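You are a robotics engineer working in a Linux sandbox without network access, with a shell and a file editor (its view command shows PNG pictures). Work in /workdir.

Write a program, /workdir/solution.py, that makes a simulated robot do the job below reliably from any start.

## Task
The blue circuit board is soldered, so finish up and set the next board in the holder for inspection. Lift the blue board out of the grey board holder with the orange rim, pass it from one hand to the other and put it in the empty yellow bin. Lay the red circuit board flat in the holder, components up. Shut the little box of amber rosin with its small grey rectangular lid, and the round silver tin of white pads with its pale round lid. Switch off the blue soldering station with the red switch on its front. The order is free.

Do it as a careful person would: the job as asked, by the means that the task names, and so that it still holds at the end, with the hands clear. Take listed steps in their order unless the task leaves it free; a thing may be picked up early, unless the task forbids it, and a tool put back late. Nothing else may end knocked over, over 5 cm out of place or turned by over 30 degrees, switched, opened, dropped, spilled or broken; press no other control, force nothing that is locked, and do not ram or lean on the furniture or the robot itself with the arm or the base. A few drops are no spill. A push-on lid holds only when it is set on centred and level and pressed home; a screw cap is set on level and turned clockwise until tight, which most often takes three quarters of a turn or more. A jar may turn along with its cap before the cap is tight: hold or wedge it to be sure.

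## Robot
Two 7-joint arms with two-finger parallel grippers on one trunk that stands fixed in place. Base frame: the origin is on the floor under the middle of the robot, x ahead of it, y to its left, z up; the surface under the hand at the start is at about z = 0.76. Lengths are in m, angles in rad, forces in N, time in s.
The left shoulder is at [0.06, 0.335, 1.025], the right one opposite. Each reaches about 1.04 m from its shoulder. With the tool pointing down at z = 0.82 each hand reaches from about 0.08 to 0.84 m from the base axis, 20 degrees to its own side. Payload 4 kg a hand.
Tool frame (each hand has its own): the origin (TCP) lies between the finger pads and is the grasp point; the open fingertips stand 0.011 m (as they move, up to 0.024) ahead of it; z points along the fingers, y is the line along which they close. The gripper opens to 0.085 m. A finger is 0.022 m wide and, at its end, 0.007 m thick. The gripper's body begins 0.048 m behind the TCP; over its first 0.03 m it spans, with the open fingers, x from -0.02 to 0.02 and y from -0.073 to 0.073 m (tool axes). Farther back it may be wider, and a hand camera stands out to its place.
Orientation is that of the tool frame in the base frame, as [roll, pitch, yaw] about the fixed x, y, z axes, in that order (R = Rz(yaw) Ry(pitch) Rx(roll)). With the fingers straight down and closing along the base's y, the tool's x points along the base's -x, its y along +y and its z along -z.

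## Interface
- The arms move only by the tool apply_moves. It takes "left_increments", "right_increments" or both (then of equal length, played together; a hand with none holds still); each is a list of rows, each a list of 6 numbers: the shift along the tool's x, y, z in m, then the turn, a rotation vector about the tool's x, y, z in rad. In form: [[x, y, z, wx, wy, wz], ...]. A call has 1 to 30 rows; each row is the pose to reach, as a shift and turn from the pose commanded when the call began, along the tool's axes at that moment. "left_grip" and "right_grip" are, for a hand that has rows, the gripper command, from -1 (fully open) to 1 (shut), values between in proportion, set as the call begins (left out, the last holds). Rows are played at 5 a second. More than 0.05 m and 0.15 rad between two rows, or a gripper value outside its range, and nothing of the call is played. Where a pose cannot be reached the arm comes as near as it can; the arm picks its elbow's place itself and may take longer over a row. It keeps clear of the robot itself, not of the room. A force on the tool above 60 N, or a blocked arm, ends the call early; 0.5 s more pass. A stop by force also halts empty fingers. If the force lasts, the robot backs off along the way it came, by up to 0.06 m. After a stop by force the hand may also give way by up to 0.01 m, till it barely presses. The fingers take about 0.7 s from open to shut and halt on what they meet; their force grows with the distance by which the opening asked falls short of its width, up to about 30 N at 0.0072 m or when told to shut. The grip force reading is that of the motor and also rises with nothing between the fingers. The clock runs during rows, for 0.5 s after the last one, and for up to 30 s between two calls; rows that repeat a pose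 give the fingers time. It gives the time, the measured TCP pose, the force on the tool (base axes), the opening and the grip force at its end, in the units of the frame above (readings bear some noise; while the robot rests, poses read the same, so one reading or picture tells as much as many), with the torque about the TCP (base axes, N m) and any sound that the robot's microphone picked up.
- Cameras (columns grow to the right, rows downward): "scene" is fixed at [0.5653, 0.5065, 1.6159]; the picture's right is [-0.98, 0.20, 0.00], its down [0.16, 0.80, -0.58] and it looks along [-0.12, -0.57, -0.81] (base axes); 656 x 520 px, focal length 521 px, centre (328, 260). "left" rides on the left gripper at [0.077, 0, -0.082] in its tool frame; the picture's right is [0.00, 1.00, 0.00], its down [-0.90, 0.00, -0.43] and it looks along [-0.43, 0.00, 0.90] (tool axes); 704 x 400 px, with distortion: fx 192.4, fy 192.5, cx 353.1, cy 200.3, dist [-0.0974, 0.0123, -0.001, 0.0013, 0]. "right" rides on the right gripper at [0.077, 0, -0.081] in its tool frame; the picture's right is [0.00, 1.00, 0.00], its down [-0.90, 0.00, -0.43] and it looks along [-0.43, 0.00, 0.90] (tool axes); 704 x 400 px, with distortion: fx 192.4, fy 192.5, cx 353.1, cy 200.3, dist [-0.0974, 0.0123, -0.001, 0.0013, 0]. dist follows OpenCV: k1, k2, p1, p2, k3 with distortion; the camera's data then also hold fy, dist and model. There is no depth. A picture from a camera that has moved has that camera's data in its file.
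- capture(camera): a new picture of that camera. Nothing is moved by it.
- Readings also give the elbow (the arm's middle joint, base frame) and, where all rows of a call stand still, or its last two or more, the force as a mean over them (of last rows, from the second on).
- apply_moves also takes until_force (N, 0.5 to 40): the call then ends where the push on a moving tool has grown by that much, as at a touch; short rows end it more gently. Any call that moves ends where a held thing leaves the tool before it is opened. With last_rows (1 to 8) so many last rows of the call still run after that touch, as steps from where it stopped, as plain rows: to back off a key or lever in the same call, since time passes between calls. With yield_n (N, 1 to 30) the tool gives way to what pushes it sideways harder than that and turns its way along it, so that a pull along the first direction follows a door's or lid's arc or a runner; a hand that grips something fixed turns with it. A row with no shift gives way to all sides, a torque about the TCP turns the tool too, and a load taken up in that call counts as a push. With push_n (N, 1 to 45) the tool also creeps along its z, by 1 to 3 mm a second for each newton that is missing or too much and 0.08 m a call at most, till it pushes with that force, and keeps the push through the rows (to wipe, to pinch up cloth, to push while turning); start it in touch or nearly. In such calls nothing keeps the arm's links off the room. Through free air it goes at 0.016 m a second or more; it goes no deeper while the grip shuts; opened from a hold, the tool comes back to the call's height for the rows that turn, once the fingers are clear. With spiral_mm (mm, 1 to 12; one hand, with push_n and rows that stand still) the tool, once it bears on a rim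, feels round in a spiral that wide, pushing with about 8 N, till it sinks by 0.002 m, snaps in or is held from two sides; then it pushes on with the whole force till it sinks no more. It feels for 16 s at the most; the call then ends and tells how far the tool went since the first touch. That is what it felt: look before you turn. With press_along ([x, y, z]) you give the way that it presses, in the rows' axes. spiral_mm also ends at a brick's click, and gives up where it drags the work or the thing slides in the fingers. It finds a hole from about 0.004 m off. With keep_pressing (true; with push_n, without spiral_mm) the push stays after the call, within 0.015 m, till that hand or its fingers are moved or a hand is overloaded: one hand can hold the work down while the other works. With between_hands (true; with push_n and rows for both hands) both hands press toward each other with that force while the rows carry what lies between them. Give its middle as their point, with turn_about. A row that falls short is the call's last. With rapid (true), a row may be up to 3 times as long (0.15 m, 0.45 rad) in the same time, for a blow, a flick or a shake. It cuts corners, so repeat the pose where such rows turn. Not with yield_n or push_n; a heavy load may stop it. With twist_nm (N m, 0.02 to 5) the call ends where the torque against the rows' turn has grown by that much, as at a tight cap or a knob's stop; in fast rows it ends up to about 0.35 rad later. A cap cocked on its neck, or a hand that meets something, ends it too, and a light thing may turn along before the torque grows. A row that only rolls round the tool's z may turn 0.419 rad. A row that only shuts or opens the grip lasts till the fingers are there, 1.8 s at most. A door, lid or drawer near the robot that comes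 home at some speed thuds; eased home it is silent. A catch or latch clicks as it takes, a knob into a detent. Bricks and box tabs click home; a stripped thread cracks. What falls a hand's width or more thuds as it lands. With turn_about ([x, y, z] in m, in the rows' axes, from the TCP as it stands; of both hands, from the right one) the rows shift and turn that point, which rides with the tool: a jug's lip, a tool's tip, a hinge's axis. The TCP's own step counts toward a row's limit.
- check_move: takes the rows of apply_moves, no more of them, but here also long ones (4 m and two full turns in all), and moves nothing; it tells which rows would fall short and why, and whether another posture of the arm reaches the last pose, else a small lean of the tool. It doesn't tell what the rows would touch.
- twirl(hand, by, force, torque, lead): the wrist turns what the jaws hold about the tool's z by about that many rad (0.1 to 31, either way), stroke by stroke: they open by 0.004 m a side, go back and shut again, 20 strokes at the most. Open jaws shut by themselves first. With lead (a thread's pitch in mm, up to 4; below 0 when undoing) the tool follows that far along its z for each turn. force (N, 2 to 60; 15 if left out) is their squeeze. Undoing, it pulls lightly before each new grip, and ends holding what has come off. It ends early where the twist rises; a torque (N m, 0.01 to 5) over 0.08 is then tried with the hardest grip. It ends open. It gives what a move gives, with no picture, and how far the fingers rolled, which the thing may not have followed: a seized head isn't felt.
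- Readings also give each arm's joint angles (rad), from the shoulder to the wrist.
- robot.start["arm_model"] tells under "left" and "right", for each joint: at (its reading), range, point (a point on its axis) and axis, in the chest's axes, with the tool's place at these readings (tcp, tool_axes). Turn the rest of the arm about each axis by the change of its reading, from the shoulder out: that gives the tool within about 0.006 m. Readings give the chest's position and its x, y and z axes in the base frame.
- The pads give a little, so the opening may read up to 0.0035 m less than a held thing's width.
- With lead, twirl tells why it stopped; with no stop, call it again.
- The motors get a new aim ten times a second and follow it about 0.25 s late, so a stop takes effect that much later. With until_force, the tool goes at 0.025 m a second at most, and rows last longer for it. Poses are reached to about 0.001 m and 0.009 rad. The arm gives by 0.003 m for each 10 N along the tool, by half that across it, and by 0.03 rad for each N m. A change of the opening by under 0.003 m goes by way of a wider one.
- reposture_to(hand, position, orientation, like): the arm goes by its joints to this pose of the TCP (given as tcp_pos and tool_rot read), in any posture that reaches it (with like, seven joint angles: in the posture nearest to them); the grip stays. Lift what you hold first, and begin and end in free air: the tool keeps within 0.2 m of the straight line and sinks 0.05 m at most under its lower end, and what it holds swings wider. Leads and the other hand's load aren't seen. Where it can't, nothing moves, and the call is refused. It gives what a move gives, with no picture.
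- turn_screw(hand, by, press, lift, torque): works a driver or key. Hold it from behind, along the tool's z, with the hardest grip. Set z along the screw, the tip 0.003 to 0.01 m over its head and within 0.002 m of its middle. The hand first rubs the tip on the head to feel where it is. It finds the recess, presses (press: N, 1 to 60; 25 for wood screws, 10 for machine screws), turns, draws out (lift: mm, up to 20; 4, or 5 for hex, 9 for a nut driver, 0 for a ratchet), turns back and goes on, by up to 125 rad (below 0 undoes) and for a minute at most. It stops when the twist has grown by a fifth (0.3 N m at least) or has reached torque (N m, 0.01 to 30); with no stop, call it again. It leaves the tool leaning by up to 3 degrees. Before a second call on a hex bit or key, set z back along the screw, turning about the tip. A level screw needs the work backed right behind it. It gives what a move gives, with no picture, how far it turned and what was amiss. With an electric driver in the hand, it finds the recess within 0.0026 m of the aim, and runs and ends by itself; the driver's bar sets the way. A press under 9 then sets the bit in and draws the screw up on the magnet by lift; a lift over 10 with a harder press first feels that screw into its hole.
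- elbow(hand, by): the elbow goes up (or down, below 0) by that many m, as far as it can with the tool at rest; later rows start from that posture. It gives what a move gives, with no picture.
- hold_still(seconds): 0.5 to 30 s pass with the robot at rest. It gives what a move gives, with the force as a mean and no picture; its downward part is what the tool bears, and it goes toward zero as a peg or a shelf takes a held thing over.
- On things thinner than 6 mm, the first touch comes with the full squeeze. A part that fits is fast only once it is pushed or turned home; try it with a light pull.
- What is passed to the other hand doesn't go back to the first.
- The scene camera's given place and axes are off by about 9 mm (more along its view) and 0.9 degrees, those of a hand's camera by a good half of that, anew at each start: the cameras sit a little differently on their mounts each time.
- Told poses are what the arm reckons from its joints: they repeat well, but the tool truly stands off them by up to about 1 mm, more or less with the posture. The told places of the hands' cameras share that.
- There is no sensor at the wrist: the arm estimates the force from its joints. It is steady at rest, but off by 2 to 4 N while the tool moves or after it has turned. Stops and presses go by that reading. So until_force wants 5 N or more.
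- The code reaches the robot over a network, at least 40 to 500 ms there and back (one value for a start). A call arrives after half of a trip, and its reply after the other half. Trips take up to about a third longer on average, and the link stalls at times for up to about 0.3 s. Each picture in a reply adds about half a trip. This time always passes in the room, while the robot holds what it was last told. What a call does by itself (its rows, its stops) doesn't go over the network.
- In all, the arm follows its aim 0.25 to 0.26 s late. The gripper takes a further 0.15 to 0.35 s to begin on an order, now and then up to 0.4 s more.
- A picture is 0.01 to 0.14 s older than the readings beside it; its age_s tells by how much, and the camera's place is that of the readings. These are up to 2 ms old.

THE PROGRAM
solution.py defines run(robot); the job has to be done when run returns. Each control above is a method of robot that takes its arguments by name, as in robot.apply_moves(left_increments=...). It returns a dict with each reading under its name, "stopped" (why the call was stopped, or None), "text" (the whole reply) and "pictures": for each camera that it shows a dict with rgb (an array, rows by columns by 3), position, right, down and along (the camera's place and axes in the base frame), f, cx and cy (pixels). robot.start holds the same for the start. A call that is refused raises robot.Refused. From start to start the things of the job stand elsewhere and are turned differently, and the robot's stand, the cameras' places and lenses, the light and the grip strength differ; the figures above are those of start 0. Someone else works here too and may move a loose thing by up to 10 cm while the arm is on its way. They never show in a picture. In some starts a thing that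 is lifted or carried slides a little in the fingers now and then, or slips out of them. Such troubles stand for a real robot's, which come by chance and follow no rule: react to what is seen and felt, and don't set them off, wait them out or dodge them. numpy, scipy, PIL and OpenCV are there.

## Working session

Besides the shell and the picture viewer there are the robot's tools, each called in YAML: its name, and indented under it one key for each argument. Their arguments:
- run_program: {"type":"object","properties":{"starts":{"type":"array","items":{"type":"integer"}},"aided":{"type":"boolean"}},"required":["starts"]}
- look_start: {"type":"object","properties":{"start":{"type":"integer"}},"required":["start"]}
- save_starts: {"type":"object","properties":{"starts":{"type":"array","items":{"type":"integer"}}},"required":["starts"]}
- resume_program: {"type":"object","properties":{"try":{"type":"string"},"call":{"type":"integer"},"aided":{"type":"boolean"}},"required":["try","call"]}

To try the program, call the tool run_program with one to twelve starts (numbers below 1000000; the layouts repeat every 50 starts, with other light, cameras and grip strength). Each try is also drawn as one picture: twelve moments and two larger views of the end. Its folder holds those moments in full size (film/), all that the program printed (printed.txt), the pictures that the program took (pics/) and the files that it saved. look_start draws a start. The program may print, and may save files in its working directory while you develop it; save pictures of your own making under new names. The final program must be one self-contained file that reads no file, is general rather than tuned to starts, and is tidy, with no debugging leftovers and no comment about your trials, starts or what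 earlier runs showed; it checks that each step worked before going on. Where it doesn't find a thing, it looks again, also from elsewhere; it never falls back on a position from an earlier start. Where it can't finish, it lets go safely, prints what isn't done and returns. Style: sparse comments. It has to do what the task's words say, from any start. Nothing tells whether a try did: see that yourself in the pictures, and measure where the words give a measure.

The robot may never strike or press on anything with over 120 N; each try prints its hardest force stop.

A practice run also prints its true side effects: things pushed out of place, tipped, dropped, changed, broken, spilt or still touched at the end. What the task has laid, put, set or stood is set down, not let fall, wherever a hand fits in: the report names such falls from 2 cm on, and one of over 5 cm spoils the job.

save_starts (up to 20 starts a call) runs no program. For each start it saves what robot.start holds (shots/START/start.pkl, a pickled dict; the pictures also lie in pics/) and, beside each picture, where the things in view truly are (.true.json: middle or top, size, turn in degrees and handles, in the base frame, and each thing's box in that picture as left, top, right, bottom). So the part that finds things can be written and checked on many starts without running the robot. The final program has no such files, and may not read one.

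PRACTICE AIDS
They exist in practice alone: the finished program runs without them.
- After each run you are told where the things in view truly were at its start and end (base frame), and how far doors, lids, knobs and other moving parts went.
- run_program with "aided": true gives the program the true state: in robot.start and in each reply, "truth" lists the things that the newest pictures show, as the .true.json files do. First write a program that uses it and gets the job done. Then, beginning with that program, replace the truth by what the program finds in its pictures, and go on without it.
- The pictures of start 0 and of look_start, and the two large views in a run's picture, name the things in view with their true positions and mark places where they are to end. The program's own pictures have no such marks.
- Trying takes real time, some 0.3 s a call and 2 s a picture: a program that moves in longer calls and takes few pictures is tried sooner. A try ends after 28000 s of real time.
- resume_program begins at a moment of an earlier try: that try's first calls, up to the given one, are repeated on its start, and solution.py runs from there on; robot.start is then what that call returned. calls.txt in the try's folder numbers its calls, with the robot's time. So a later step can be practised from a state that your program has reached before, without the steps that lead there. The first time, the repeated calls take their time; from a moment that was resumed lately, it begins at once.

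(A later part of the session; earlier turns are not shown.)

```bash
cd /workdir && cat src/d_things.py
```

```text
# ---------------------------------------------------------------- things

class Thing:
    """A rectangle or disc of one colour, `top` above the thing's underside.

    hue is (degrees, spread), or None for what is merely paler than the bench. Where the sides
    have that colour too, it reaches down to the height `skirt`. The thing counts as seen when
    the share `sure` of its outline matches; of each side, the middle share `straight` is used.
    """

    def __init__(self, name, size, top, hue=None, skirt=None, body=None, sure=0.8, straight=(0.8, 0.8)):
        self.name, self.top, self.hue, self.sure, self.straight = name, top, hue, sure, straight
        self.round = np.isscalar(size)
        self.half = np.broadcast_to(size, 2) / 2
        self.skirt = top if skirt is None else skirt
        self.body = np.array(body or (*2 * self.half, top))
        self.hull = self.outline(32)[0] * 1.1

    def outline(self, count):
        """Points on the edge and their outward normals."""
        if self.round:
            angles = np.arange(count) * 2 * PI / count
            normals = np.c_[np.cos(angles), np.sin(angles), np.zeros(count)]
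            return normals * self.half[0], normals
        along = np.tile(np.linspace(-1, 1, count // 4), 4)[:, None] * (*self.straight, 0)
        normals = np.repeat([(1.0, 0, 0), (0, 1, 0), (-1, 0, 0), (0, -1, 0)], count // 4, axis=0)
        return (normals + along * normals[:, [1, 0, 2]]) * (*self.half, 0), normals

    def strength(self, rgb):
        if self.hue is None:
            return rgb.min(-1)
        hue, saturation, value = cv2.split(cv2.cvtColor(rgb, cv2.COLOR_RGB2HSV))
        off = abs((hue - self.hue[0] + 180) % 360 - 180)
        return np.clip(2.5 - 2 * off / self.hue[1], 0, 1) * saturation * value

    def strength_in_glare(self, rgb):
        return self.strength(rgb) + (0 if self.hue is None else np.maximum(rgb.min(-1) - 140, 0))

    def likeness(self, rgb):
        if self.hue is None:
            return 2.5 * np.log(self.strength(rgb) + 8)
        return np.clip((self.strength(rgb) / (rgb.max(-1) + 15) - 0.12) / 0.25, 0, 1)

    def distance(self, pose, points):
        local = at(inv(pose @ shift(z=self.body[2] / 2)), points)
        beyond = abs(local) - self.body / 2
        if self.round:
            beyond = np.stack([(norm(local[..., :2] / self.body[:2], axis=-1) - 0.5) * self.body[0], beyond[..., 2]], -1)
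        return norm(np.maximum(beyond, 0), axis=-1) + np.minimum(beyond.max(-1), 0)


class Binned(Thing):
    """A thing that may lie on the bin's yellow, which would eat into its own colour at the edge."""

    def strength_in_glare(self, rgb):
        return super().strength_in_glare(rgb) - BIN.strength(rgb)


class Faceted(Thing):
    """A thing with faces in deep shade: its edge is where the colour ends, however dark."""

    def strength_in_glare(self, rgb):
        return 100 * self.strength(rgb) / (rgb.max(-1) + 30)


BLUE = Binned("blue board", (0.076, 0.046), 0.0016, (212, 22), sure=0.6)
RED = Thing("red board", (0.0693, 0.0525), 0.0016, (358, 18), sure=0.55)
HOLDER = Thing("board holder", (0.0922, 0.0617), 0.020, (40, 26), skirt=0.017, body=(0.11, 0.08, 0.026), sure=0.65)
BIN = Thing("yellow bin", (0.18, 0.125), 0.06, (49, 13), skirt=0.0, sure=0.7)
TIN = Thing("tin", 0.0591, 0.022, body=(0.063, 0.063, 0.026), sure=0.6)
TIN_LID = Thing("tin lid", 0.0625, 0.003, sure=0.7)
ROSIN = Thing("rosin box", (0.031, 0.0139), 0.0125, (28, 18), body=(0.034, 0.017, 0.013))
ROSIN_LID = Thing("rosin lid", (0.0337, 0.0168), 0.004)
STATION = Thing("soldering station", (0.135, 0.112), 0.09, (208, 22), skirt=0.002, body=(0.17, 0.115, 0.095), sure=0.5)
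SWITCH = Thing("red switch", (0.021, 0.0125), 0.004, (0, 20), sure=0.6)
MONITOR = Thing("monitor", (0.024, 0.452), 0.28)
FOOT = Thing("monitor's foot", 0.162, 0.0105, body=(0.162, 0.214, 0.0105))
NECK = Thing("monitor's neck", (0.026, 0.06), 0.19)
ASHTRAY = Thing("ashtray", 0.083, 0.094, sure=0.5)
CARTON = Thing("carton", (0.062, 0.048), 0.018, sure=0.6)
DRIVER = Faceted("screwdriver", (0.093, 0.0175), 0.0105, (9, 12), skirt=0.0055, body=(0.092, 0.018, 0.016),
                 sure=0.55, straight=(0.66, 0.25))
DRIVER_TIP = (0.102, 0.0, 0.008)
DRIVER.hull = np.array([(x, radius * np.sin(a), 0.008 + radius * np.cos(a)) for x in np.linspace(-0.042, 0.102, 16)
                        for radius in [0.008 if x < 0.05 else 0.002] for a in np.arange(4) * PI / 2])

CARRIED = (BLUE, RED, TIN_LID, ROSIN_LID, ROSIN, DRIVER)
BED = 0.014
BIN_FLOOR = 0.004


def scan(views, thing, plane, half, count=5):
    """The likeliest poses of the thing on a plane, by how well its outline shows."""
    cell = max(0.0015, thing.half[0] / 20)
    picture = fuse(views, grid(plane @ shift(z=thing.top), half + thing.half[0] * 1.5, cell), thing.likeness)
    picture = cv2.GaussianBlur(picture, (0, 0), 0.7)
    points, normals = thing.outline(24)
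    pad = int(norm(thing.half) / cell) + 3
    padded = np.pad(picture, pad, mode="edge")

    def seen_at(offsets):
        return [padded[i:i + picture.shape[0], j:j + picture.shape[1]]
                for i, j in np.round(offsets[:, :2] / cell).astype(int) + pad]

    best, yaws = np.full(picture.shape, -9.0), np.zeros(picture.shape)
    for yaw in [0.0] if thing.round else np.arange(0, PI, 1.75 * cell / thing.half[0]):
        inner, outer = (seen_at(at(turn(z=yaw), points + side * 1.5 * cell * normals)) for side in (-1, 1))
        steps = [cv2.patchNaNs(np.minimum(a - b, 1 + 0.05 * (a - b)), 0.15) for a, b in zip(inner, outer)]
        sides = np.array([sum(steps[k:k + 3]) / 3 for k in range(0, 24, 3)])
        score = 0.7 * sides.mean(0) + 0.3 * sides.min(0)
        yaws[score > best] = yaw
        best = np.maximum(best, score)
    peaks = np.argwhere((best == ndimage.maximum_filter(best, 11)) & (best > 0.2))
    peaks = sorted(peaks, key=lambda peak: -best[tuple(peak)])[:count]
    return [plane @ shift(*(peak - np.array(picture.shape) // 2) * cell) @ turn(z=yaws[tuple(peak)]) for peak in peaks]


def find_edges(view, thing, pose, span):
    """Outline points in view, where their edge lies in the picture, its normal, and whether there is one."""
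    points, normals = thing.outline(64)
    facing = ((at(inv(pose) @ view.frame) - points) * normals).sum(1) > 0
    points[:, 2] = np.where(facing, thing.skirt, thing.top)
    pixels = view.project(at(pose, points))
    along = view.project(at(pose, points + 1e-4 * np.cross((0, 0, 1), normals))) - pixels
    along /= norm(along, axis=1, keepdims=True) + 1e-12
    outward = along[:, ::-1] * (-1, 1)
    offsets = np.arange(-span - 2, span + 2.1, 0.25)
    line = pixels[:, None] + offsets[:, None] * outward[:, None]
    profile = thing.strength_in_glare(sum(sample(view.rgb, line + k * along[:, None]) for k in (-1, 0, 1)) / 3)
    fall = profile[:, :-8] - profile[:, 8:]
    level = profile[:, :-8] + profile[:, 8:] if thing.hue is None else profile.max(1, keepdims=True)
    contrast = (fall / (level + 25))[:, 4:-4]
    window = contrast.argmax(1)[:, None] + np.arange(9)
    weights = np.take_along_axis(np.maximum(fall, 1e-3), window, 1) ** 2
    found = (weights * offsets[window + 4]).sum(1) / weights.sum(1)
    shown = sample(view.open, pixels[None])[0] > 0.99
    return points[shown], (pixels + found[:, None] * outward)[shown], outward[shown], contrast.max(1)[shown] > 0.05


LYING = (0.02, 0.02, 0.0003, 0.001, 0.001, 0.5)
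ASKEW = (0.02, 0.02, 0.004, 0.1, 0.1, 0.5)
VIEW_ERRORS = np.array(list(itertools.product((-1.2, -0.6, 0, 0.6, 1.2), repeat=2)))  # pixels by which a whole view may be off


def fit(views, thing, guess, slack=LYING, held=False):
    """Refine a pose on the thing's edges. Returns it with the share of the outline that matches.

    A held thing's pose is in the tool frame. slack tells how far each of its six ways may give.
    """
    carriers = [view.tool if held else np.eye(4) for view in views]
    change = np.zeros(6)

    def misses(six):
        return [((view.project(at(carrier @ guess @ nudge(six), points)) - pixels) * normals).sum(1)[real]
                for view, carrier, (points, pixels, normals, real) in zip(views, carriers, edges)]

    def cost(six):
        return np.r_[np.arctan(np.concatenate(misses(six)) * 2 / span) * span / 2, six / slack]

    for span in (max(3, 70 * thing.half[0]), 2.5, 1.5):
        edges = [find_edges(view, thing, carrier @ guess @ nudge(change), span) for view, carrier in zip(views, carriers)]
        change = least_squares(cost, change, x_scale=0.01, max_nfev=12).x
    matching = shown = 0
    for miss, (_, _, normals, real) in zip(misses(change), edges):
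        counts = (abs(miss + VIEW_ERRORS @ normals[real].T) < max(0.9, 25 * thing.half[0])).sum(1)
        matching += (counts - 0.1 * len(real) * VIEW_ERRORS.any(1)).max()
        shown += len(real)
    return guess @ nudge(change), matching / max(shown, 32)


def lid_in_fingers(view, lid, held):
    """A held lid's pose as this camera sees it: midway between the fingers, and where its ends show best.

    In the hand's shade the lid may be paler or darker than what lies behind it.
    """
    shade = np.log(view.rgb + 8)
    fingers = grid(view.tool @ shift(0.011, 0, tip(view.width) - 0.012) @ turn(y=PI / 2), (0.01, view.width / 2 + 0.013), 0.00025)
    edges = abs(ndimage.gaussian_filter1d(sample(shade, view.project(fingers)).mean((0, 2)), 2, order=1)) ** 0.5
    mirrored = np.convolve(edges - edges.mean(), edges - edges.mean())[len(edges) - 25:len(edges) + 24]
    held = shift(y=(mirrored.argmax() - 24) * 0.000125 - held[1, 3]) @ held
    points, normals = lid.outline(64)
    near, far = (side * normals @ held[0, :3] > 0.7 for side in (1, -1))
    ends = [[points[end] + (0, 0, z) + gap * normals[end] for gap in (-0.0007, 0.0007)]
            for end, z in ((far, lid.top), (near, lid.top), (near, 0))]

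    def contrast(x):
        pairs = [sample(shade, view.project(at(view.tool @ shift(x) @ held, end))) for end in ends]
        steps = [norm(np.median(inner - outer, axis=0)) for inner, outer in pairs]
        return np.log1p(np.array(steps) / 0.06) @ (2, 1, 1) - 60 * abs(x)
    return shift(max(np.arange(-40, 41) * 0.00025, key=contrast)) @ held


def best_views(views, pose):
    """The views that show the pose best. They are all one hand's, as the two arms never quite agree."""
    def worth(view):
        return view.detail(at(pose)) * sample(view.open, view.project(at(pose))[None, None])[0, 0]
    ranked = sorted(views, key=worth)
    return max(([view for view in ranked if view.hand.side == side][-3:] for side in ("left", "right")),
               key=lambda some: (sum(map(worth, some)), len(some)))


def search(views, thing, plane, half, slack=LYING):
    """The best pose of the thing within `half` of the plane's origin, with its matching share."""
    fits = [fit(best_views(views, guess), thing, guess, slack) for guess in scan(views, thing, plane, np.array(half))]
    ranked = [(share - 0.06 * rank, rank) for rank, (_, share) in enumerate(fits)]
    return fits[max(ranked)[1]] if fits else (None, 0.0)


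def capacitor(board):
    return np.array([0.009 - board.half[0], board.half[1] - 0.008, 0.0])


def right_way_round(views, thing, pose):
    """An outline leaves a half turn open: a board's pale socket or the screwdriver's shaft settles it."""
    def paleness(spot, half):
        return fuse(best_views(views, pose), grid(spot, half, 0.001), lambda rgb: np.log(rgb[..., 1] + 8))

    def mark(frame):
        if thing is not DRIVER:
            return np.nanmean(paleness(frame @ shift(*thing.half - 0.009, 0.005), 0.002))
        across = np.median(np.nan_to_num(paleness(frame @ shift(0.068, 0, 0.008), (0.018, 0.01)), nan=4.0), axis=0)
        return (across[4:-4] - np.maximum(across[:-8], across[8:])).max()
    return max((pose, pose @ turn(z=PI)), key=mark)


def find_monitor(views):
    """The monitor's pose from the lower edge of its lit screen, or None. Its y runs to the left end."""
    screen_height, border, best = TABLE + 0.08, 0.02, np.zeros((0, 3))
    for view in views:
        lit = cv2.morphologyEx((view.rgb.min(2) > 150).astype(np.uint8), cv2.MORPH_OPEN, np.ones((5, 5)))
        _, labels, stats, _ = cv2.connectedComponentsWithStats(lit)
        for label in np.flatnonzero(stats[:, cv2.CC_STAT_AREA] > 9000)[1:]:
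            edge = cv2.findContours((labels == label).astype(np.uint8), cv2.RETR_EXTERNAL, cv2.CHAIN_APPROX_NONE)[0][0]
            rays = view.rays(edge) @ view.frame[:3, :3].T
            rays = rays[rays[:, 2] < -0.15]
            points = at(view.frame) + rays * (screen_height - view.frame[2, 3]) / rays[:, 2:]
            for a, b in zip(points[::10], points[40::10]):
                across = np.cross(b - a, (0, 0, 1)) / (norm(b - a) + 1e-9)
                behind = (points - a) @ across * np.sign(across[0])
                if abs(across[0]) > 0.8 and (behind < -0.01).mean() < 0.05 and (abs(behind) < 0.003).sum() > len(best):
                    best = points[abs(behind) < 0.003]
    if len(best) < 80:
        return None
    yaw = -np.arctan(np.polyfit(best[:, 1], best[:, 0], 1)[0])
    line = shift(*best.mean(0)) @ turn(z=yaw)
    strip = fuse(views, grid(line @ shift(0, 0.25, 0.008), (0, 0.25), 0.001), lambda rgb: rgb.min(-1))[0]
    left_end = np.argmax(strip < strip[0] / 2) * 0.001 + border
    return line @ shift(MONITOR.half[0] - 0.0035, left_end - MONITOR.half[1], -0.03)
```

```bash
cd /workdir && cat src/e_bench.py
```

```text
# ---------------------------------------------------------------- looking, picking and carrying

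SAFE = 0.89
PARK = {"left": down((0.36, 0.47, 1.02), 1.5), "right": down((0.38, -0.45, 1.02), -1.5)}
SURVEY = {
    "left": [(0.42, 0.33, 0.97, 0.5, 0), (0.42, 0.10, 0.92, 0.3, 0), (0.58, 0.12, 0.90, 0.8, 0),
             (0.42, 0.05, 0.89, 1.5, 0), (0.55, 0.18, 0.90, 2.3, 0), (0.60, 0.12, 0.90, PI, -0.9),
             (0.50, 0.10, 0.89, PI, -0.4), (0.42, 0.20, 0.94, 4.3, 0)],
    "right": [(0.45, -0.05, 0.90, -0.2, 0), (0.60, -0.10, 0.90, -0.4, 0), (0.60, -0.28, 0.90, -0.6, 0),
              (0.56, -0.36, 0.90, -1.6, 0), (0.52, -0.20, 0.89, -2.4, 0), (0.60, -0.12, 0.89, PI, -0.9),
              (0.52, -0.25, 0.89, PI, -0.4), (0.50, 0.0, 0.90, -4.3, 0)],
}
WHOLE_BENCH = (0.6, 0.02), (0.42, 0.58)


class Bench:
    def __init__(self, robot):
        readings = dict(robot.start)
        self.left, self.right = self.hands = Hand(robot, "left", readings), Hand(robot, "right", readings)
        self.places = {}

    def rise(self, hand, z):
        if hand.pose[2, 3] < z - 0.002:
            if MONITOR in self.places and MONITOR.distance(
                    self.places[MONITOR], at(at_height(hand.aim, z), hand_points(hand.width))).min() < 0.004:
                hand.move(shift(z=0.012) @ backed(hand.aim, 0.06), 0.01)
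            hand.play(hand.line(at_height(hand.aim, z), 0.03))

    def untwist(self, hand):
        """Low work lets the arm twist; set that right well clear of everything."""
        if abs(hand.angles[[2, 4]]).max() > 1.0 and not hand.load:
            self.rise(hand, SAFE)
            clear = np.r_[0.48, hand.chain.shoulder[1] / 2, 1.02]
            hand.play([shift(*way) @ hand.aim for way in np.linspace(0, clear - at(hand.aim), 15)])
            for posture in hand.chain.unwinding(hand.angles, down(clear, PI)):
                if not hand.take_posture(hand.chain.forward(posture)[0], posture):
                    break

    def park(self, hand):
        self.untwist(hand)
        if not hand.is_at(PARK[hand.side], 0.01):
            self.rise(hand, 0.96)
            hand.swing(PARK[hand.side])
        if abs(hand.angles[[2, 4]]).max() > 0.5:
            hand.reposture(PARK[hand.side], 0.2)

    def use(self, hand):
        self.park(self.left if hand is self.right else self.right)
        return hand

    def hand_for(self, *things):
        for hand in self.hands:
            if hand.load in things:
                return hand
        spots = np.array([at(self.whereabouts(thing)) for thing in things])
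        return self.use(min(self.hands, key=lambda hand: abs(norm(spots - hand.chain.shoulder, axis=1) - 0.53).max()))

    def clearance(self, frames, width, ignore=(), load=np.zeros((0, 3))):
        """The least distance between the known things and a hand at any of these poses."""
        shape = np.vstack([hand_points(width), load])
        points = np.vstack([at(frame, shape) for frame in frames])
        low, high = points.min(0), points.max(0)
        return min([thing.distance(pose, points).min() for thing, pose in self.places.items() if thing not in ignore
                    and norm((np.clip(pose[:3, 3], low, high) - pose[:3, 3])[:2]) < norm(thing.body[:2]) / 2 + 0.03] + [0.03])

    def travel(self, hand, goal, opening=None):
        """Bring an empty hand to the goal from above."""
        self.untwist(hand)
        self.rise(hand, SAFE)
        above = at_height(goal, max(SAFE, goal[2, 3]))
        if self.clearance(hand.line(above, 0.03), hand.width) < 0.005:
            for frame in (hand.aim, above):
                hand.move(shift(x=-0.1) @ frame, 0.04)
        hand.swing(above)
        hand.move(goal, opening=opening)

    def carry(self, hand, goal, ignore=()):
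        """Bring the load to the goal, no higher than it takes to clear what is in the way."""
        corners = hand.load_points
        ends = [shift(z=TABLE + 0.04 - at(frame, corners)[:, 2].min()) @ frame for frame in (hand.aim, goal)]
        for extra in np.arange(0, 0.09, 0.01):
            begin, end = (at_height(frame, max(frame[2, 3], low[2, 3] + extra)) for frame, low in zip((hand.aim, goal), ends))
            if self.clearance(hand.line(end, 0.015, begin=begin), hand.width, (hand.load, *ignore), corners) > 0.008:
                break
        hand.move(begin)
        hand.swing(end)
        hand.move(goal)

    def look(self, hand):
        return View(hand, hand.call("capture", camera=hand.side)["pictures"][hand.side])

    def masked(self, view):
        """The view without what the load and the monitor hide."""
        if view.hand.load:
            view.hide(at(view.tool, view.hand.load_points))
        if MONITOR in self.places:
            for y in np.linspace(-0.95, 0.95, 20):
                block = np.array(list(itertools.product((-1, 1), (y - 0.05, y + 0.05), (0, 0.04, 0.1))))
                view.hide(at(self.places[MONITOR], block * (*MONITOR.half, 1)))
        return view

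    def note_monitor(self, views):
        monitor = find_monitor(views)
        if monitor is not None:
            self.places[MONITOR] = monitor
            self.places[FOOT] = at_height(monitor @ shift(-0.028), TABLE)
            self.places[NECK] = at_height(monitor @ shift(0.033), TABLE)

    def survey(self, hand):
        """Picture the bench from many sides; the first time, also measure the camera's mount."""
        self.untwist(self.use(hand))
        self.rise(hand, SAFE)
        if not hand.load:
            hand.grip(0.085)
        views = []
        for *position, yaw, tilt in SURVEY[hand.side]:
            hand.swing(down(position, yaw, tilt))
            views.append(self.masked(self.look(hand)))
        if not hand.survey:
            hand.mount = calibrate(views)
            for view in views:
                view.take_mount()
        hand.survey = views

    def in_bin(self, pose):
        return BIN in self.places and (abs(at(inv(self.places[BIN]) @ pose)[:2]) < BIN.half).all()

    def fits_in_bin(self, points):
        local = at(inv(self.places[BIN]), points)
        inside = (abs(local[:, :2]) < BIN.half - 0.011).all(1)
        return (local[:, 2] > np.where(inside, BIN_FLOOR - 1e-4, BIN.top + 0.006)).all()

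    def recognise(self, views, thing, middle, half, askew=False):
        """Search the views for the thing and note its place. Returns its pose, or None."""
        levels = (BED, BIN_FLOOR * self.in_bin(shift(*middle))) if thing is BLUE else (0.0,)
        tries = [(z, LYING) for z in levels] + [(z, ASKEW) for z in (0.005, 0.014, 0.023, 0.032) if askew and thing in CARRIED]
        pose, share = None, 0.0
        for z, slack in tries:
            found, matching = search(views, thing, shift(*middle, TABLE + z), half, slack)
            matching -= 0.07 * (slack is ASKEW)
            if matching > share:
                pose, share = found, matching
            if share > 0.86:
                break
        if share < thing.sure:
            return None
        if thing is DRIVER and thing in self.places:
            pose = pose @ turn(z=PI if pose[:, 0] @ self.places[thing][:, 0] < 0 else 0)
        elif thing in (BLUE, RED, DRIVER):
            pose = right_way_round(views, thing, pose)
        self.places[thing] = pose
        return pose

    def whereabouts(self, thing):
        """Where the thing was last seen; a thing that is lost is sought all over the bench."""
        for hand in sorted(self.hands, key=lambda hand: hand.is_at(PARK[hand.side], 0.01)):
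            if thing not in self.places:
                self.survey(hand)
                self.recognise(hand.survey, thing, *WHOLE_BENCH, askew=True)
        if thing not in self.places:
            raise Setback(f"the {thing.name} is nowhere to be seen")
        return self.places[thing]

    def viewpoints(self, hand, spot, yaw):
        """Two poses side by side from which the camera sees the spot, as near to this yaw as may be."""
        homeward = (hand.chain.shoulder - spot)[:2] / norm((hand.chain.shoulder - spot)[:2])
        for back in (0, 0.04, -0.04, 0.08, -0.08, 0.12, 0.17):
            for swing in (0, 0.4, -0.4, 0.9, -0.9, 1.5, -1.5, 2.3, -2.3):
                middle = down((*spot[:2] + back * homeward, SAFE), yaw + swing) @ shift(x=-0.06 if hand.load else 0)
                pair = [middle @ shift(y=-0.03), middle @ shift(y=0.03)]
                if at(inv(middle), spot)[0] > -0.015 and self.clearance(pair, 0.085) > 0.012 and hand.reaches(*pair):
                    return pair
        raise Setback("there is no place to look from")

    def inspect(self, hand, spot, yaw=None):
        views = []
        for frame in self.viewpoints(hand, spot, hand.chain.split(hand.aim)[5] if yaw is None else yaw):
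            self.travel(hand, frame, None if hand.load else 0.085)
            views.append(self.masked(self.look(hand)))
        return views

    def locate(self, hand, thing, yaw=None):
        """Look at the thing closely; if it is not there, look from another side, then everywhere."""
        yaw = hand.chain.split(hand.aim)[5] if yaw is None else yaw
        for _ in range(2):
            spot = at(self.whereabouts(thing))
            self.use(hand)
            for swing in (0.0, 1.6):
                views = self.inspect(hand, spot, yaw + swing)
                pose = self.recognise(views, thing, spot[:2], 0.13, askew=True)
                if pose is not None and norm((at(pose) - spot)[:2]) > 0.02:
                    views = self.inspect(hand, at(pose), yaw + swing)
                    pose = self.recognise(views, thing, at(pose)[:2], 0.03, askew=True)
                if pose is not None:
                    return pose, views
            del self.places[thing]
        raise Setback(f"the {thing.name} could not be made out")

    def choose(self, hand, frames, width, ignore=(), extra=None):
        """Index of the reachable pose with the most room around it and the least turning to get there."""
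        now = hand.chain.split(hand.aim)[5]
        costs = []
        for index, frame in enumerate(frames):
            inside = self.in_bin(frame) and self.fits_in_bin(at(frame, hand_points(width)))
            room = self.clearance([frame, at_height(frame, SAFE)], width, (*ignore, BIN) if inside else ignore)
            cost = 0.05 * abs(hand.chain.split(frame)[5] - now) + 100 * max(0.0, 0.015 - room)
            costs.append((cost + (extra[index] if extra else 0), index, room))
        for _, index, room in sorted(costs):
            if room > -0.002 and hand.reaches(frames[index], at_height(frames[index], SAFE - 0.02)):
                return index
        return None

    def pick(self, hand, thing, grips, opening, width, costs=None):
        """Take the thing by one of the grips: tool poses in its frame, for the fingers shut on it."""
        def best_grip(pose):
            index = self.choose(hand, [pose @ grip for grip in grips], opening, (thing, HOLDER), costs)
            return None if index is None else grips[index]

        grip = best_grip(self.whereabouts(thing))
        pose, views = self.locate(hand, thing, None if grip is None else hand.chain.split(self.places[thing] @ grip)[5])
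        grip = best_grip(pose)
        if grip is None:
            raise Setback(f"the {thing.name} cannot be reached")
        self.travel(hand, shift(z=0.03) @ pose @ grip, opening)
        views.append(self.look(hand))
        if fit(views[-1:], thing, pose)[1] < 0.7 * thing.sure:
            raise Setback(f"the {thing.name} is no longer where it was")
        pose = self.places[thing] = fit(views, thing, pose)[0]

        hand.settle(shift(z=0.009) @ pose @ grip)
        goal = shift(z=-0.009) @ hand.aim
        growth = tip(width) - tip(opening)
        if hand.feel(shift(z=-growth - (0.004 if thing.hue is None else 0.001)) @ goal):
            goal = at_height(goal, hand.pose[2, 3] + growth + 0.0004)
        hand.move(goal)
        if hand.pose[2, 3] > (pose @ grip)[2, 3] + 0.0025:
            raise Setback(f"the fingers met something beside the {thing.name}")
        if abs(hand.grip(0) - width) > 0.003:
            hand.grip(opening)
            raise Setback(f"the fingers missed the {thing.name}")
        hand.load, hand.held, hand.held_width = thing, inv(hand.pose) @ pose, hand.width
        hand.move(shift(z=0.012) @ hand.aim, 0.005)

    def check_load(self, hand):
        """False if the load is gone; it is then taken to lie under the hand."""
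        if hand.load and hand.width < hand.held_width - 0.004:
            pose = hand.pose @ hand.held
            self.places[hand.load] = shift(*at(pose)[:2], TABLE) @ turn(z=yaw_of(pose))
            hand.load = None
        return hand.load is not None

    def measure_load(self, hand, view):
        """Find how the load sits in the fingers now."""
        thing = hand.load
        if not self.check_load(hand):
            raise Setback(f"the {thing.name} has slipped out")
        if thing in (TIN_LID, ROSIN_LID):
            hand.held = lid_in_fingers(view, thing, hand.held)
            return
        best, best_share = hand.held, 0.0
        for angle, x in itertools.product((0, 0.1, -0.1, 0.22, -0.22), (0, 0.004, -0.004)):
            held, share = fit([view], thing, shift(x) @ turn(z=angle) @ hand.held, (0.01, 0.01, 0.0005, 0.02, 0.02, 0.5), held=True)
            if share > best_share + 0.1:
                best, best_share = held, share
        if best_share > 0.4:
            hand.held = best

    def let_go(self, hand):
        self.places[hand.load] = hand.pose @ hand.held
        hand.load = None
        hand.grip(hand.width + 0.011)
        hand.play(hand.line(shift(z=0.03) @ hand.aim, 0.008))

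    def put_back(self, hand):
        """Set the load down where it was taken from."""
        goal = self.places[hand.load] @ inv(hand.held)
        self.carry(hand, shift(z=0.015) @ goal)
        hand.land(goal, 0.035)
        self.let_go(hand)
```

```bash
cd /workdir && cat src/g_job.py; cat dev/only_rosin.py dev/wrap.py
```

```text
# ---------------------------------------------------------------- the job

LID_OFFSETS = np.array([(0, 0), (0, 0), (1, 0), (-1, 0), (0, 1), (0, -1)]) * 0.0015


class Job(Fetcher):
    def __init__(self, robot):
        super().__init__(robot)
        self.passed = False
        self.tries = self.misses = 0

    def take_stock(self):
        for hand in (self.right, self.left):
            self.park(hand)
            if not hand.survey:
                self.survey(hand)
        views = self.left.survey + self.right.survey
        for thing in (STATION, HOLDER, BLUE, RED, BIN, TIN, TIN_LID, ROSIN, ROSIN_LID, CARTON, DRIVER):
            self.recognise(views, thing, *WHOLE_BENCH)
        self.note_monitor(views)
        if MONITOR in self.places:
            self.recognise(views, ASHTRAY, at(self.places[FOOT], (-0.05, 0, 0))[:2], 0.12)

    def switch_off(self):
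        station = self.whereabouts(STATION)
        hand = self.use(self.left)
        station = station @ turn(z=PI if station[0, 0] < 0 else 0)
        front = station @ shift(0.002 - STATION.half[0], 0, 0.045) @ turn(y=-PI / 2)

        def look_at_front(sideways):
            self.travel(hand, station @ down((-0.15, sideways, 0.09), PI, -1.0), 0.085)
            return self.look(hand)

        def glow(view):
            display = fuse([view], grid(front @ shift(0.025), (0.012, 0.035), 0.001), lambda rgb: rgb[..., 0] - rgb[..., 2])
            return np.mean(display > 60)

        views = [look_at_front(sideways) for sideways in (0.02, -0.04)]
        if self.tries and glow(views[-1]) < 0.02:
            return
        switch, share = search(views, SWITCH, front @ shift(-0.012), (0.008, 0.045), (0.02, 0.02, 0.004, 0.001, 0.001, 0.5))
        if share < SWITCH.sure:
            raise Setback("the red switch could not be made out")
        off_side = at(switch, (0, 0, SWITCH.top)) - (0, 0, 0.006)
        touch = down(off_side, yaw_of(station) + PI, -0.9) @ shift(-0.011, 0, -tip(0))
        inward = station[:3, 0]
        hand.move(shift(*-0.04 * inward) @ shift(z=0.02) @ touch, opening=0)
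        hand.move(shift(*-0.012 * inward) @ touch)
        hand.feel(shift(*0.012 * inward) @ touch, min(8 + 3 * self.tries, 14), 0.001)
        hand.play(hand.line(shift(*-0.05 * inward) @ shift(z=0.02) @ touch, 0.015))
        if glow(look_at_front(-0.04)) > 0.02:
            raise Setback("the station's display is still lit")

    def pick_board(self, hand, board, tilts=(0.0,)):
        """Take a board by its capacitor, best with the fingers closing toward the board's middle."""
        spot = capacitor(board)
        ways = [(swing, tilt) for tilt in tilts for swing in np.arange(24) * PI / 12]
        grips = [down(spot + (0, 0, 0.004 + 0.005 * abs(tilt)), bearing(spot) + PI / 2 + swing, tilt)
                 @ shift(-0.006 * np.sign(tilt), 0, -tip(0.008)) for swing, tilt in ways]
        self.pick(hand, board, grips, 0.018, 0.008, [abs(np.sin(swing)) + 10 * abs(tilt) for swing, tilt in ways])

    def pass_blue_board(self):
        giver, taker = self.use(self.right), self.left
        if not giver.load:
            self.pick_board(giver, BLUE, (0.0, 0.15, -0.15, 0.3, -0.3))
        take = down((0.022, 0, 0.001), 0, -0.95) @ shift(z=-0.009)
        short = shift(z=-0.06)
        options = []
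        for z, x, y, yaw in itertools.product((0.045, 0.065, 0.085), (0.42, 0.49), (0.03, -0.03, -0.09), (1.57, 2.0, 1.2)):
            board = shift(x, y, TABLE + z) @ turn(z=yaw)
            below = min(thing.distance(pose, at(at_height(board, TABLE))) for thing, pose in self.places.items() if thing is not BLUE)
            options.append((z - 0.2 * min(below, 0.06) + 0.002 * abs(yaw - 1.57), board))
        board = next((board for _, board in sorted(options, key=lambda option: option[0])
                      if self.clearance([board @ take, board @ take @ short], 0.07, (BLUE,)) > 0.008
                      and giver.reaches(board @ inv(giver.held)) and taker.reaches(board @ take, board @ take @ short)), None)
        if board is None:
            raise Setback("there is no room to pass the blue board")
        self.carry(giver, board @ inv(giver.held))
        self.measure_load(giver, self.look(giver))
        self.travel(taker, giver.pose @ giver.held @ take @ short, 0.068)
        self.measure_load(giver, self.look(giver))
        board = giver.pose @ giver.held
        seen, share = fit([self.look(taker)], BLUE, board, (0.002, 0.002, 0.0005, 0.002, 0.002, 0.01))
        board = seen if share > BLUE.sure else board
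        if taker.feel(board @ take, 8, 0.005) or abs(taker.grip(0) - 2 * BLUE.half[1]) > 0.004:
            taker.grip(0.068)
            taker.move(taker.aim @ short)
            raise Setback("the second hand did not get the blue board")
        taker.load, taker.held, taker.held_width = BLUE, inv(taker.pose) @ board, taker.width
        self.passed = True
        self.let_go(giver)
        giver.move(shift(*-0.08 * board[:3, 0]) @ shift(z=0.03) @ giver.aim)

    def pose_in_bin(self, hand):
        """The tool pose that brings the board to the bin's floor as level as the walls allow."""
        floor = self.whereabouts(BIN) @ shift(z=BIN_FLOOR)
        corners = at(hand.held, np.array([(x, y, 0) for x in (-1, 1) for y in (-1, 1)]) * (*BLUE.half, 0))
        shape = np.vstack([hand_points(hand.width + 0.011), corners])
        yaws = [skew + quarter * PI / 2 for skew in (0, 0.3, -0.3, 0.6, -0.6) for quarter in range(4)]
        for pitch, along, yaw in itertools.product(np.arange(0, 1.0, 0.05), (0, -0.02, -0.035), yaws):
            frame = turn(z=yaw) @ shift(along) @ turn(y=-pitch) @ inv(hand.held)
            frame = floor @ shift(z=-at(frame, corners)[:, 2].min()) @ frame
            if self.fits_in_bin(at(frame, shape)) and hand.reaches(frame, shift(z=0.08) @ frame):
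                return frame
        self.put_back(hand)
        raise Setback("the hand does not fit into the bin with this grip")

    def bin_blue_board(self):
        if not self.passed:
            self.pass_blue_board()
        hand = self.use(self.left)
        if not hand.load:
            self.pick_board(hand, BLUE)
        self.carry(hand, shift(z=0.068) @ self.pose_in_bin(hand))
        self.confirm(hand, BIN)
        goal = self.pose_in_bin(hand)
        self.carry(hand, shift(z=0.068) @ goal)
        if not hand.feel(shift(z=0.008) @ goal, 9, 0.005):
            hand.land(goal, 0.006)
        if not self.check_load(hand) or hand.pose[2, 3] > goal[2, 3] + 0.01:
            raise Setback("the blue board was not brought to the bin's floor")
        self.let_go(hand)
        board, views = self.locate(hand, BLUE)
        self.recognise(views, BIN, at(board)[:2], 0.13)
        if not self.in_bin(board):
            raise Setback("the blue board is not in the bin")

    def confirm(self, hand, target):
        """One picture before setting down: how the load sits, and where its target stands now."""
        view = self.look(hand)
        self.measure_load(hand, view)
        view.hide(at(view.tool, hand.load_points))
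        pose, share = fit([view], target, self.places[target])
        if share < 0.85 * target.sure:
            if self.recognise([view], target, at(pose)[:2], 0.13) is None:
                self.locate(hand, target)
            raise Setback(f"the {target.name} is no longer where it was")
        self.places[target] = pose
        return pose

    def lean_red_board(self, hand):
        """Set the board down with one long edge in the pocket and the other on the rim."""
        leaning = shift(0, 0.0028 - RED.half[1], BED) @ turn(x=0.1) @ shift(y=RED.half[1])
        if not hand.load:
            self.pick_board(hand, RED)
        ways = [turn(z=yaw) @ leaning for yaw in (0, PI)]
        holder = self.whereabouts(HOLDER)
        index = self.choose(hand, [holder @ way @ inv(hand.held) for way in ways], 0.02, (RED, HOLDER))
        if index is None:
            self.put_back(hand)
            raise Setback("the holder cannot be reached with this grip")
        self.carry(hand, self.peek_pose(hand, shift(z=0.026) @ holder @ ways[index] @ inv(hand.held)))
        holder = self.confirm(hand, HOLDER)
        self.carry(hand, shift(z=0.016) @ holder @ ways[index] @ inv(hand.held))
        self.measure_load(hand, self.look(hand))
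        goal = holder @ ways[index] @ inv(hand.held)
        hand.settle(shift(z=0.01) @ goal)
        hand.land(shift(z=-0.01) @ hand.aim, 0.002)
        if self.check_load(hand):
            self.let_go(hand)

    def peek_pose(self, hand, above):
        """A pose near `above` in which the load does not hide what is under that pose."""
        yaw = hand.chain.split(above)[5]
        reach = 2 * hand.load.half[1] + 0.008
        for swing in (0, 0.6, -0.6, 1.2, -1.2, 1.6, -1.6):
            frame = shift(*at(turn(z=yaw + swing), (reach, 0, 0))) @ above
            if self.clearance([frame], hand.width, (hand.load,), hand.load_points) > 0.007 and hand.reaches(frame):
                return frame
        return shift(*at(turn(z=yaw), (0.02, 0, 0.07))) @ above

    def seat_red_board(self):
        if HOLDER.distance(self.whereabouts(HOLDER), at(self.whereabouts(BLUE))) < 0.005:
            raise Setback("the holder is not empty")
        hand = self.hand_for(RED, HOLDER)
        if hand.load or HOLDER.distance(self.places[HOLDER], at(self.places[RED])) > 0.005:
            self.lean_red_board(hand)
        fingers = [down((0, 0, tip(0)), yaw) for yaw in (0, PI)]
        index = self.choose(hand, [shift(z=0.04) @ self.places[HOLDER] @ frame for frame in fingers], 0, (RED, HOLDER))
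        yaw = yaw_of(self.places[HOLDER]) + PI * (index or 0)
        holder, views = self.locate(hand, HOLDER, yaw)
        board, share = search(views, RED, holder @ shift(z=BED + 0.002), 0.02, ASKEW)
        lies = inv(holder) @ board if share > 0.4 else None
        if lies is None or abs(lies[0, 3]) > 0.0065 or abs(lies[1, 3]) > 0.009 or abs(lies[1, 0]) > 0.15:
            self.lean_red_board(hand)
            raise Setback("the red board lay askew on the holder")
        side = np.sign(lies[1, 3] - 0.03 * lies[1, 2])
        yaw = yaw_of(holder) + PI * round(wrap(yaw - yaw_of(holder)) / PI)

        def fingertips(y, z):
            return down(at(holder, (lies[0, 3], side * (y + 0.007), z + tip(0))), yaw)

        edge = RED.half[1] + abs(lies[1, 3])
        self.travel(hand, fingertips(edge - 0.006, 0.028), 0)
        hand.feel(fingertips(edge - 0.006, 0.016), step=0.001)
        level = max(hand.pose[2, 3] - tip(0) - holder[2, 3] - 0.0011, 0.0192)
        hand.move(fingertips(edge + 0.004, level + 0.004))
        hand.move(fingertips(edge + 0.004, level), 0.002)
        hand.feel(fingertips(RED.half[1] - 0.003, level), 8, 0.001)
        hand.move(fingertips(0.007, 0.028))
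        hand.feel(fingertips(0.007, 0.010), 10, 0.0015)
        height = hand.pose[2, 3] - tip(0) - holder[2, 3]
        self.rise(hand, SAFE)
        if height > BED + RED.top + 0.002:
            raise Setback("the red board still rests on the rim")
        holder, views = self.locate(hand, HOLDER, yaw)
        board, share = fit(views, RED, holder @ shift(lies[0, 3], 0, BED))
        if share < 0.4 or abs(at(inv(holder) @ board)[1]) > 0.0015:
            raise Setback("the red board is not seen in the pocket")

    def lid_grips(self, hand, vessel, lid):
        """The grips on the lid that leave the hand room above the vessel, and their width."""
        if lid.round:
            return [down((0, 0, tip(0.063)), yaw) for yaw in np.arange(16) * PI / 8], 0.063
        widths = (0.017, 0.034) * 2
        grips = [down((0, 0, tip(width)), quarter * PI / 2) for quarter, width in enumerate(widths)]
        index = self.choose(hand, [self.places[vessel] @ shift(z=vessel.top) @ grip for grip in grips], 0.04, (vessel, lid))
        return ([], 0) if index is None else (grips[index % 2::2], widths[index])

    def shut(self, vessel, lid, seat):
        """Set the lid on, centred and level, and press until it snaps home."""
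        hand = self.hand_for(vessel, lid)
        if not hand.load:
            grips, width = self.lid_grips(hand, vessel, lid)
            if not grips:
                raise Setback(f"there is no room above the {vessel.name}")
            self.pick(hand, lid, grips, width + 0.01, width)
        ways = [turn(z=yaw) @ shift(z=seat) for yaw in np.arange(0, 2 * PI, PI / 8 if lid.round else PI)]
        frames = [self.places[vessel] @ way @ inv(hand.held) for way in ways]
        index = self.choose(hand, frames, hand.width + 0.011, (vessel, lid))
        if index is None:
            self.put_back(hand)
            raise Setback(f"the {vessel.name} cannot be reached with this grip")
        self.carry(hand, self.peek_pose(hand, shift(z=0.04 - seat) @ frames[index]))
        goal = self.confirm(hand, vessel) @ ways[index] @ inv(hand.held)
        self.carry(hand, shift(z=0.04 - seat) @ goal)
        hand.settle(shift(z=0.006) @ goal @ shift(*LID_OFFSETS[self.misses % len(LID_OFFSETS)]))
        hand.heard.clear()
        if not hand.feel(shift(z=-0.011) @ hand.aim, step=0.001) or not self.check_load(hand):
            raise Setback(f"the {lid.name} did not meet the {vessel.name}")
        hand.press(15)
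        if not any("snap" in sound for sound in hand.heard):
            self.misses += 1
            hand.play(hand.line(shift(z=0.025) @ hand.aim, 0.005))
            raise Setback(f"the {lid.name} did not snap home")
        self.let_go(hand)
        pose, share = fit(self.inspect(hand, at(self.places[vessel])), lid, self.places[vessel] @ shift(z=seat))
        if "pop" in hand.heard[-1] or share < 0.5 or norm((at(pose) - at(self.places[vessel]))[:2]) > 0.004:
            raise Setback(f"the {lid.name} is not seen on the {vessel.name}")

    def shut_tin(self):
        self.shut(TIN, TIN_LID, 0.023)

    def rosin_in_the_open(self):
        return (ROSIN in self.places and self.right.load is not ROSIN and self.driver_home is None
                and self.lid_grips(self.hand_for(ROSIN, ROSIN_LID), ROSIN, ROSIN_LID)[0])

    def shut_rosin(self):
        if not self.rosin_in_the_open():
            self.free_hands()
            self.peer(self.use(self.right))
            self.whereabouts(ROSIN)
            if not self.rosin_in_the_open():
                self.fetch_rosin()
        self.shut(ROSIN, ROSIN_LID, 0.013)

    def attempt(self, step, task):
        """Try a step until it has worked; if it will not, say so and free the hands."""
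        self.misses = 0
        for self.tries in range(12):
            try:
                return step()
            except Setback as setback:
                print(f"{task}: {setback}")
                for hand in self.hands:
                    self.check_load(hand)
        print("NOT DONE:", task)
        try:
            self.free_hands()
        except Setback:
            for hand in filter(self.check_load, self.hands):
                hand.land(at_height(hand.aim, TABLE), 0.0)
                self.let_go(hand)


def run(robot):
    job = Job(robot)
    job.attempt(job.take_stock, "look over the bench")
    job.attempt(job.switch_off, "switch off the soldering station")
    job.attempt(job.shut_tin, "shut the tin")
    job.attempt(job.bin_blue_board, "put the blue board in the bin")
    job.attempt(job.seat_red_board, "lay the red board in the holder")
    job.attempt(job.shut_rosin, "shut the rosin box")
    job.attempt(job.tidy_up, "put borrowed things back")
    job.attempt(lambda: [job.park(hand) for hand in job.hands], "take the hands away")

Job.switch_off=Job.shut_tin=Job.bin_blue_board=Job.seat_red_board=lambda s:None

_run=run
_NAMES={'blue board':'blue power board','red board':'salvaged circuit board','board holder':'board holder','yellow bin':'yellow parts bin','tin':'alcohol pad tin','tin lid':'alcohol tin lid','rosin box':'rosin box','rosin lid':'rosin box lid','red switch':'soldering station switch','screwdriver':'cross screwdriver'}
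def run(robot):
    global print, fit
    L=Log(robot); _p=print; last={}
    def print(*a):
        if str(a[0]).strip(): L.say('!!',*a)
        _p(*a)
    def cmp(tag,thing,pose):
        n=_NAMES.get(thing.name); x=''
        if pose is None: return L.say('  ##',tag,thing.name,'NONE',last.pop(thing,None))
        if n in L.T:
            t=L.T[n]; h=(t.get('size') or [0,0,0])[2]
            x='ERR %.1f %.1f %.1f yaw %.1f truetilt %s'%(*(at(pose,(0,0,h/2))-t['centre'])*1000,0 if thing.round else np.degrees(wrap(4*(yaw_of(pose)-np.radians(t.get('yaw') or 0)))/4),t.get('tilt'))
        L.say('  ##',tag,thing.name,'%.1f %.1f %.1f yaw %.1f tilt %.1f'%(*at(pose)*1000,np.degrees(yaw_of(pose)),np.degrees(tilt_of(pose))),x,'shares',last.pop(thing,[])[:8])
    _f=fit
    def fit(views,thing,*a,**k):
        o=_f(views,thing,*a,**k); last.setdefault(thing,[]).append(round(float(o[1]),2))
        who=_tb.extract_stack()[-2].name
        if who not in('search','<listcomp>','measure_load'): cmp('fit:'+who,thing,o[0])
        return o
    _r=Bench.recognise
    def rec(s,views,thing,*a,**k):
        o=_r(s,views,thing,*a,**k); cmp('rec',thing,o); return o
    Bench.recognise=rec
    _m=Bench.measure_load
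    def ml(s,hand,*a,**k):
        h0=hand.held; o=_m(s,hand,*a,**k); L.say('  ## slid',(six_of(hand.held@inv(h0))[3:]*57.3).round(1),((at(hand.held)-at(h0))*1000).round(1)); cmp('held',hand.load,hand.pose@hand.held); return o
    Bench.measure_load=ml
    try: _run(L)
    except Exception: L.say(_tb.format_exc())
    finally:
        for n in _NAMES.values():
            if n in L.T: L.true(n)
        L.close()
```

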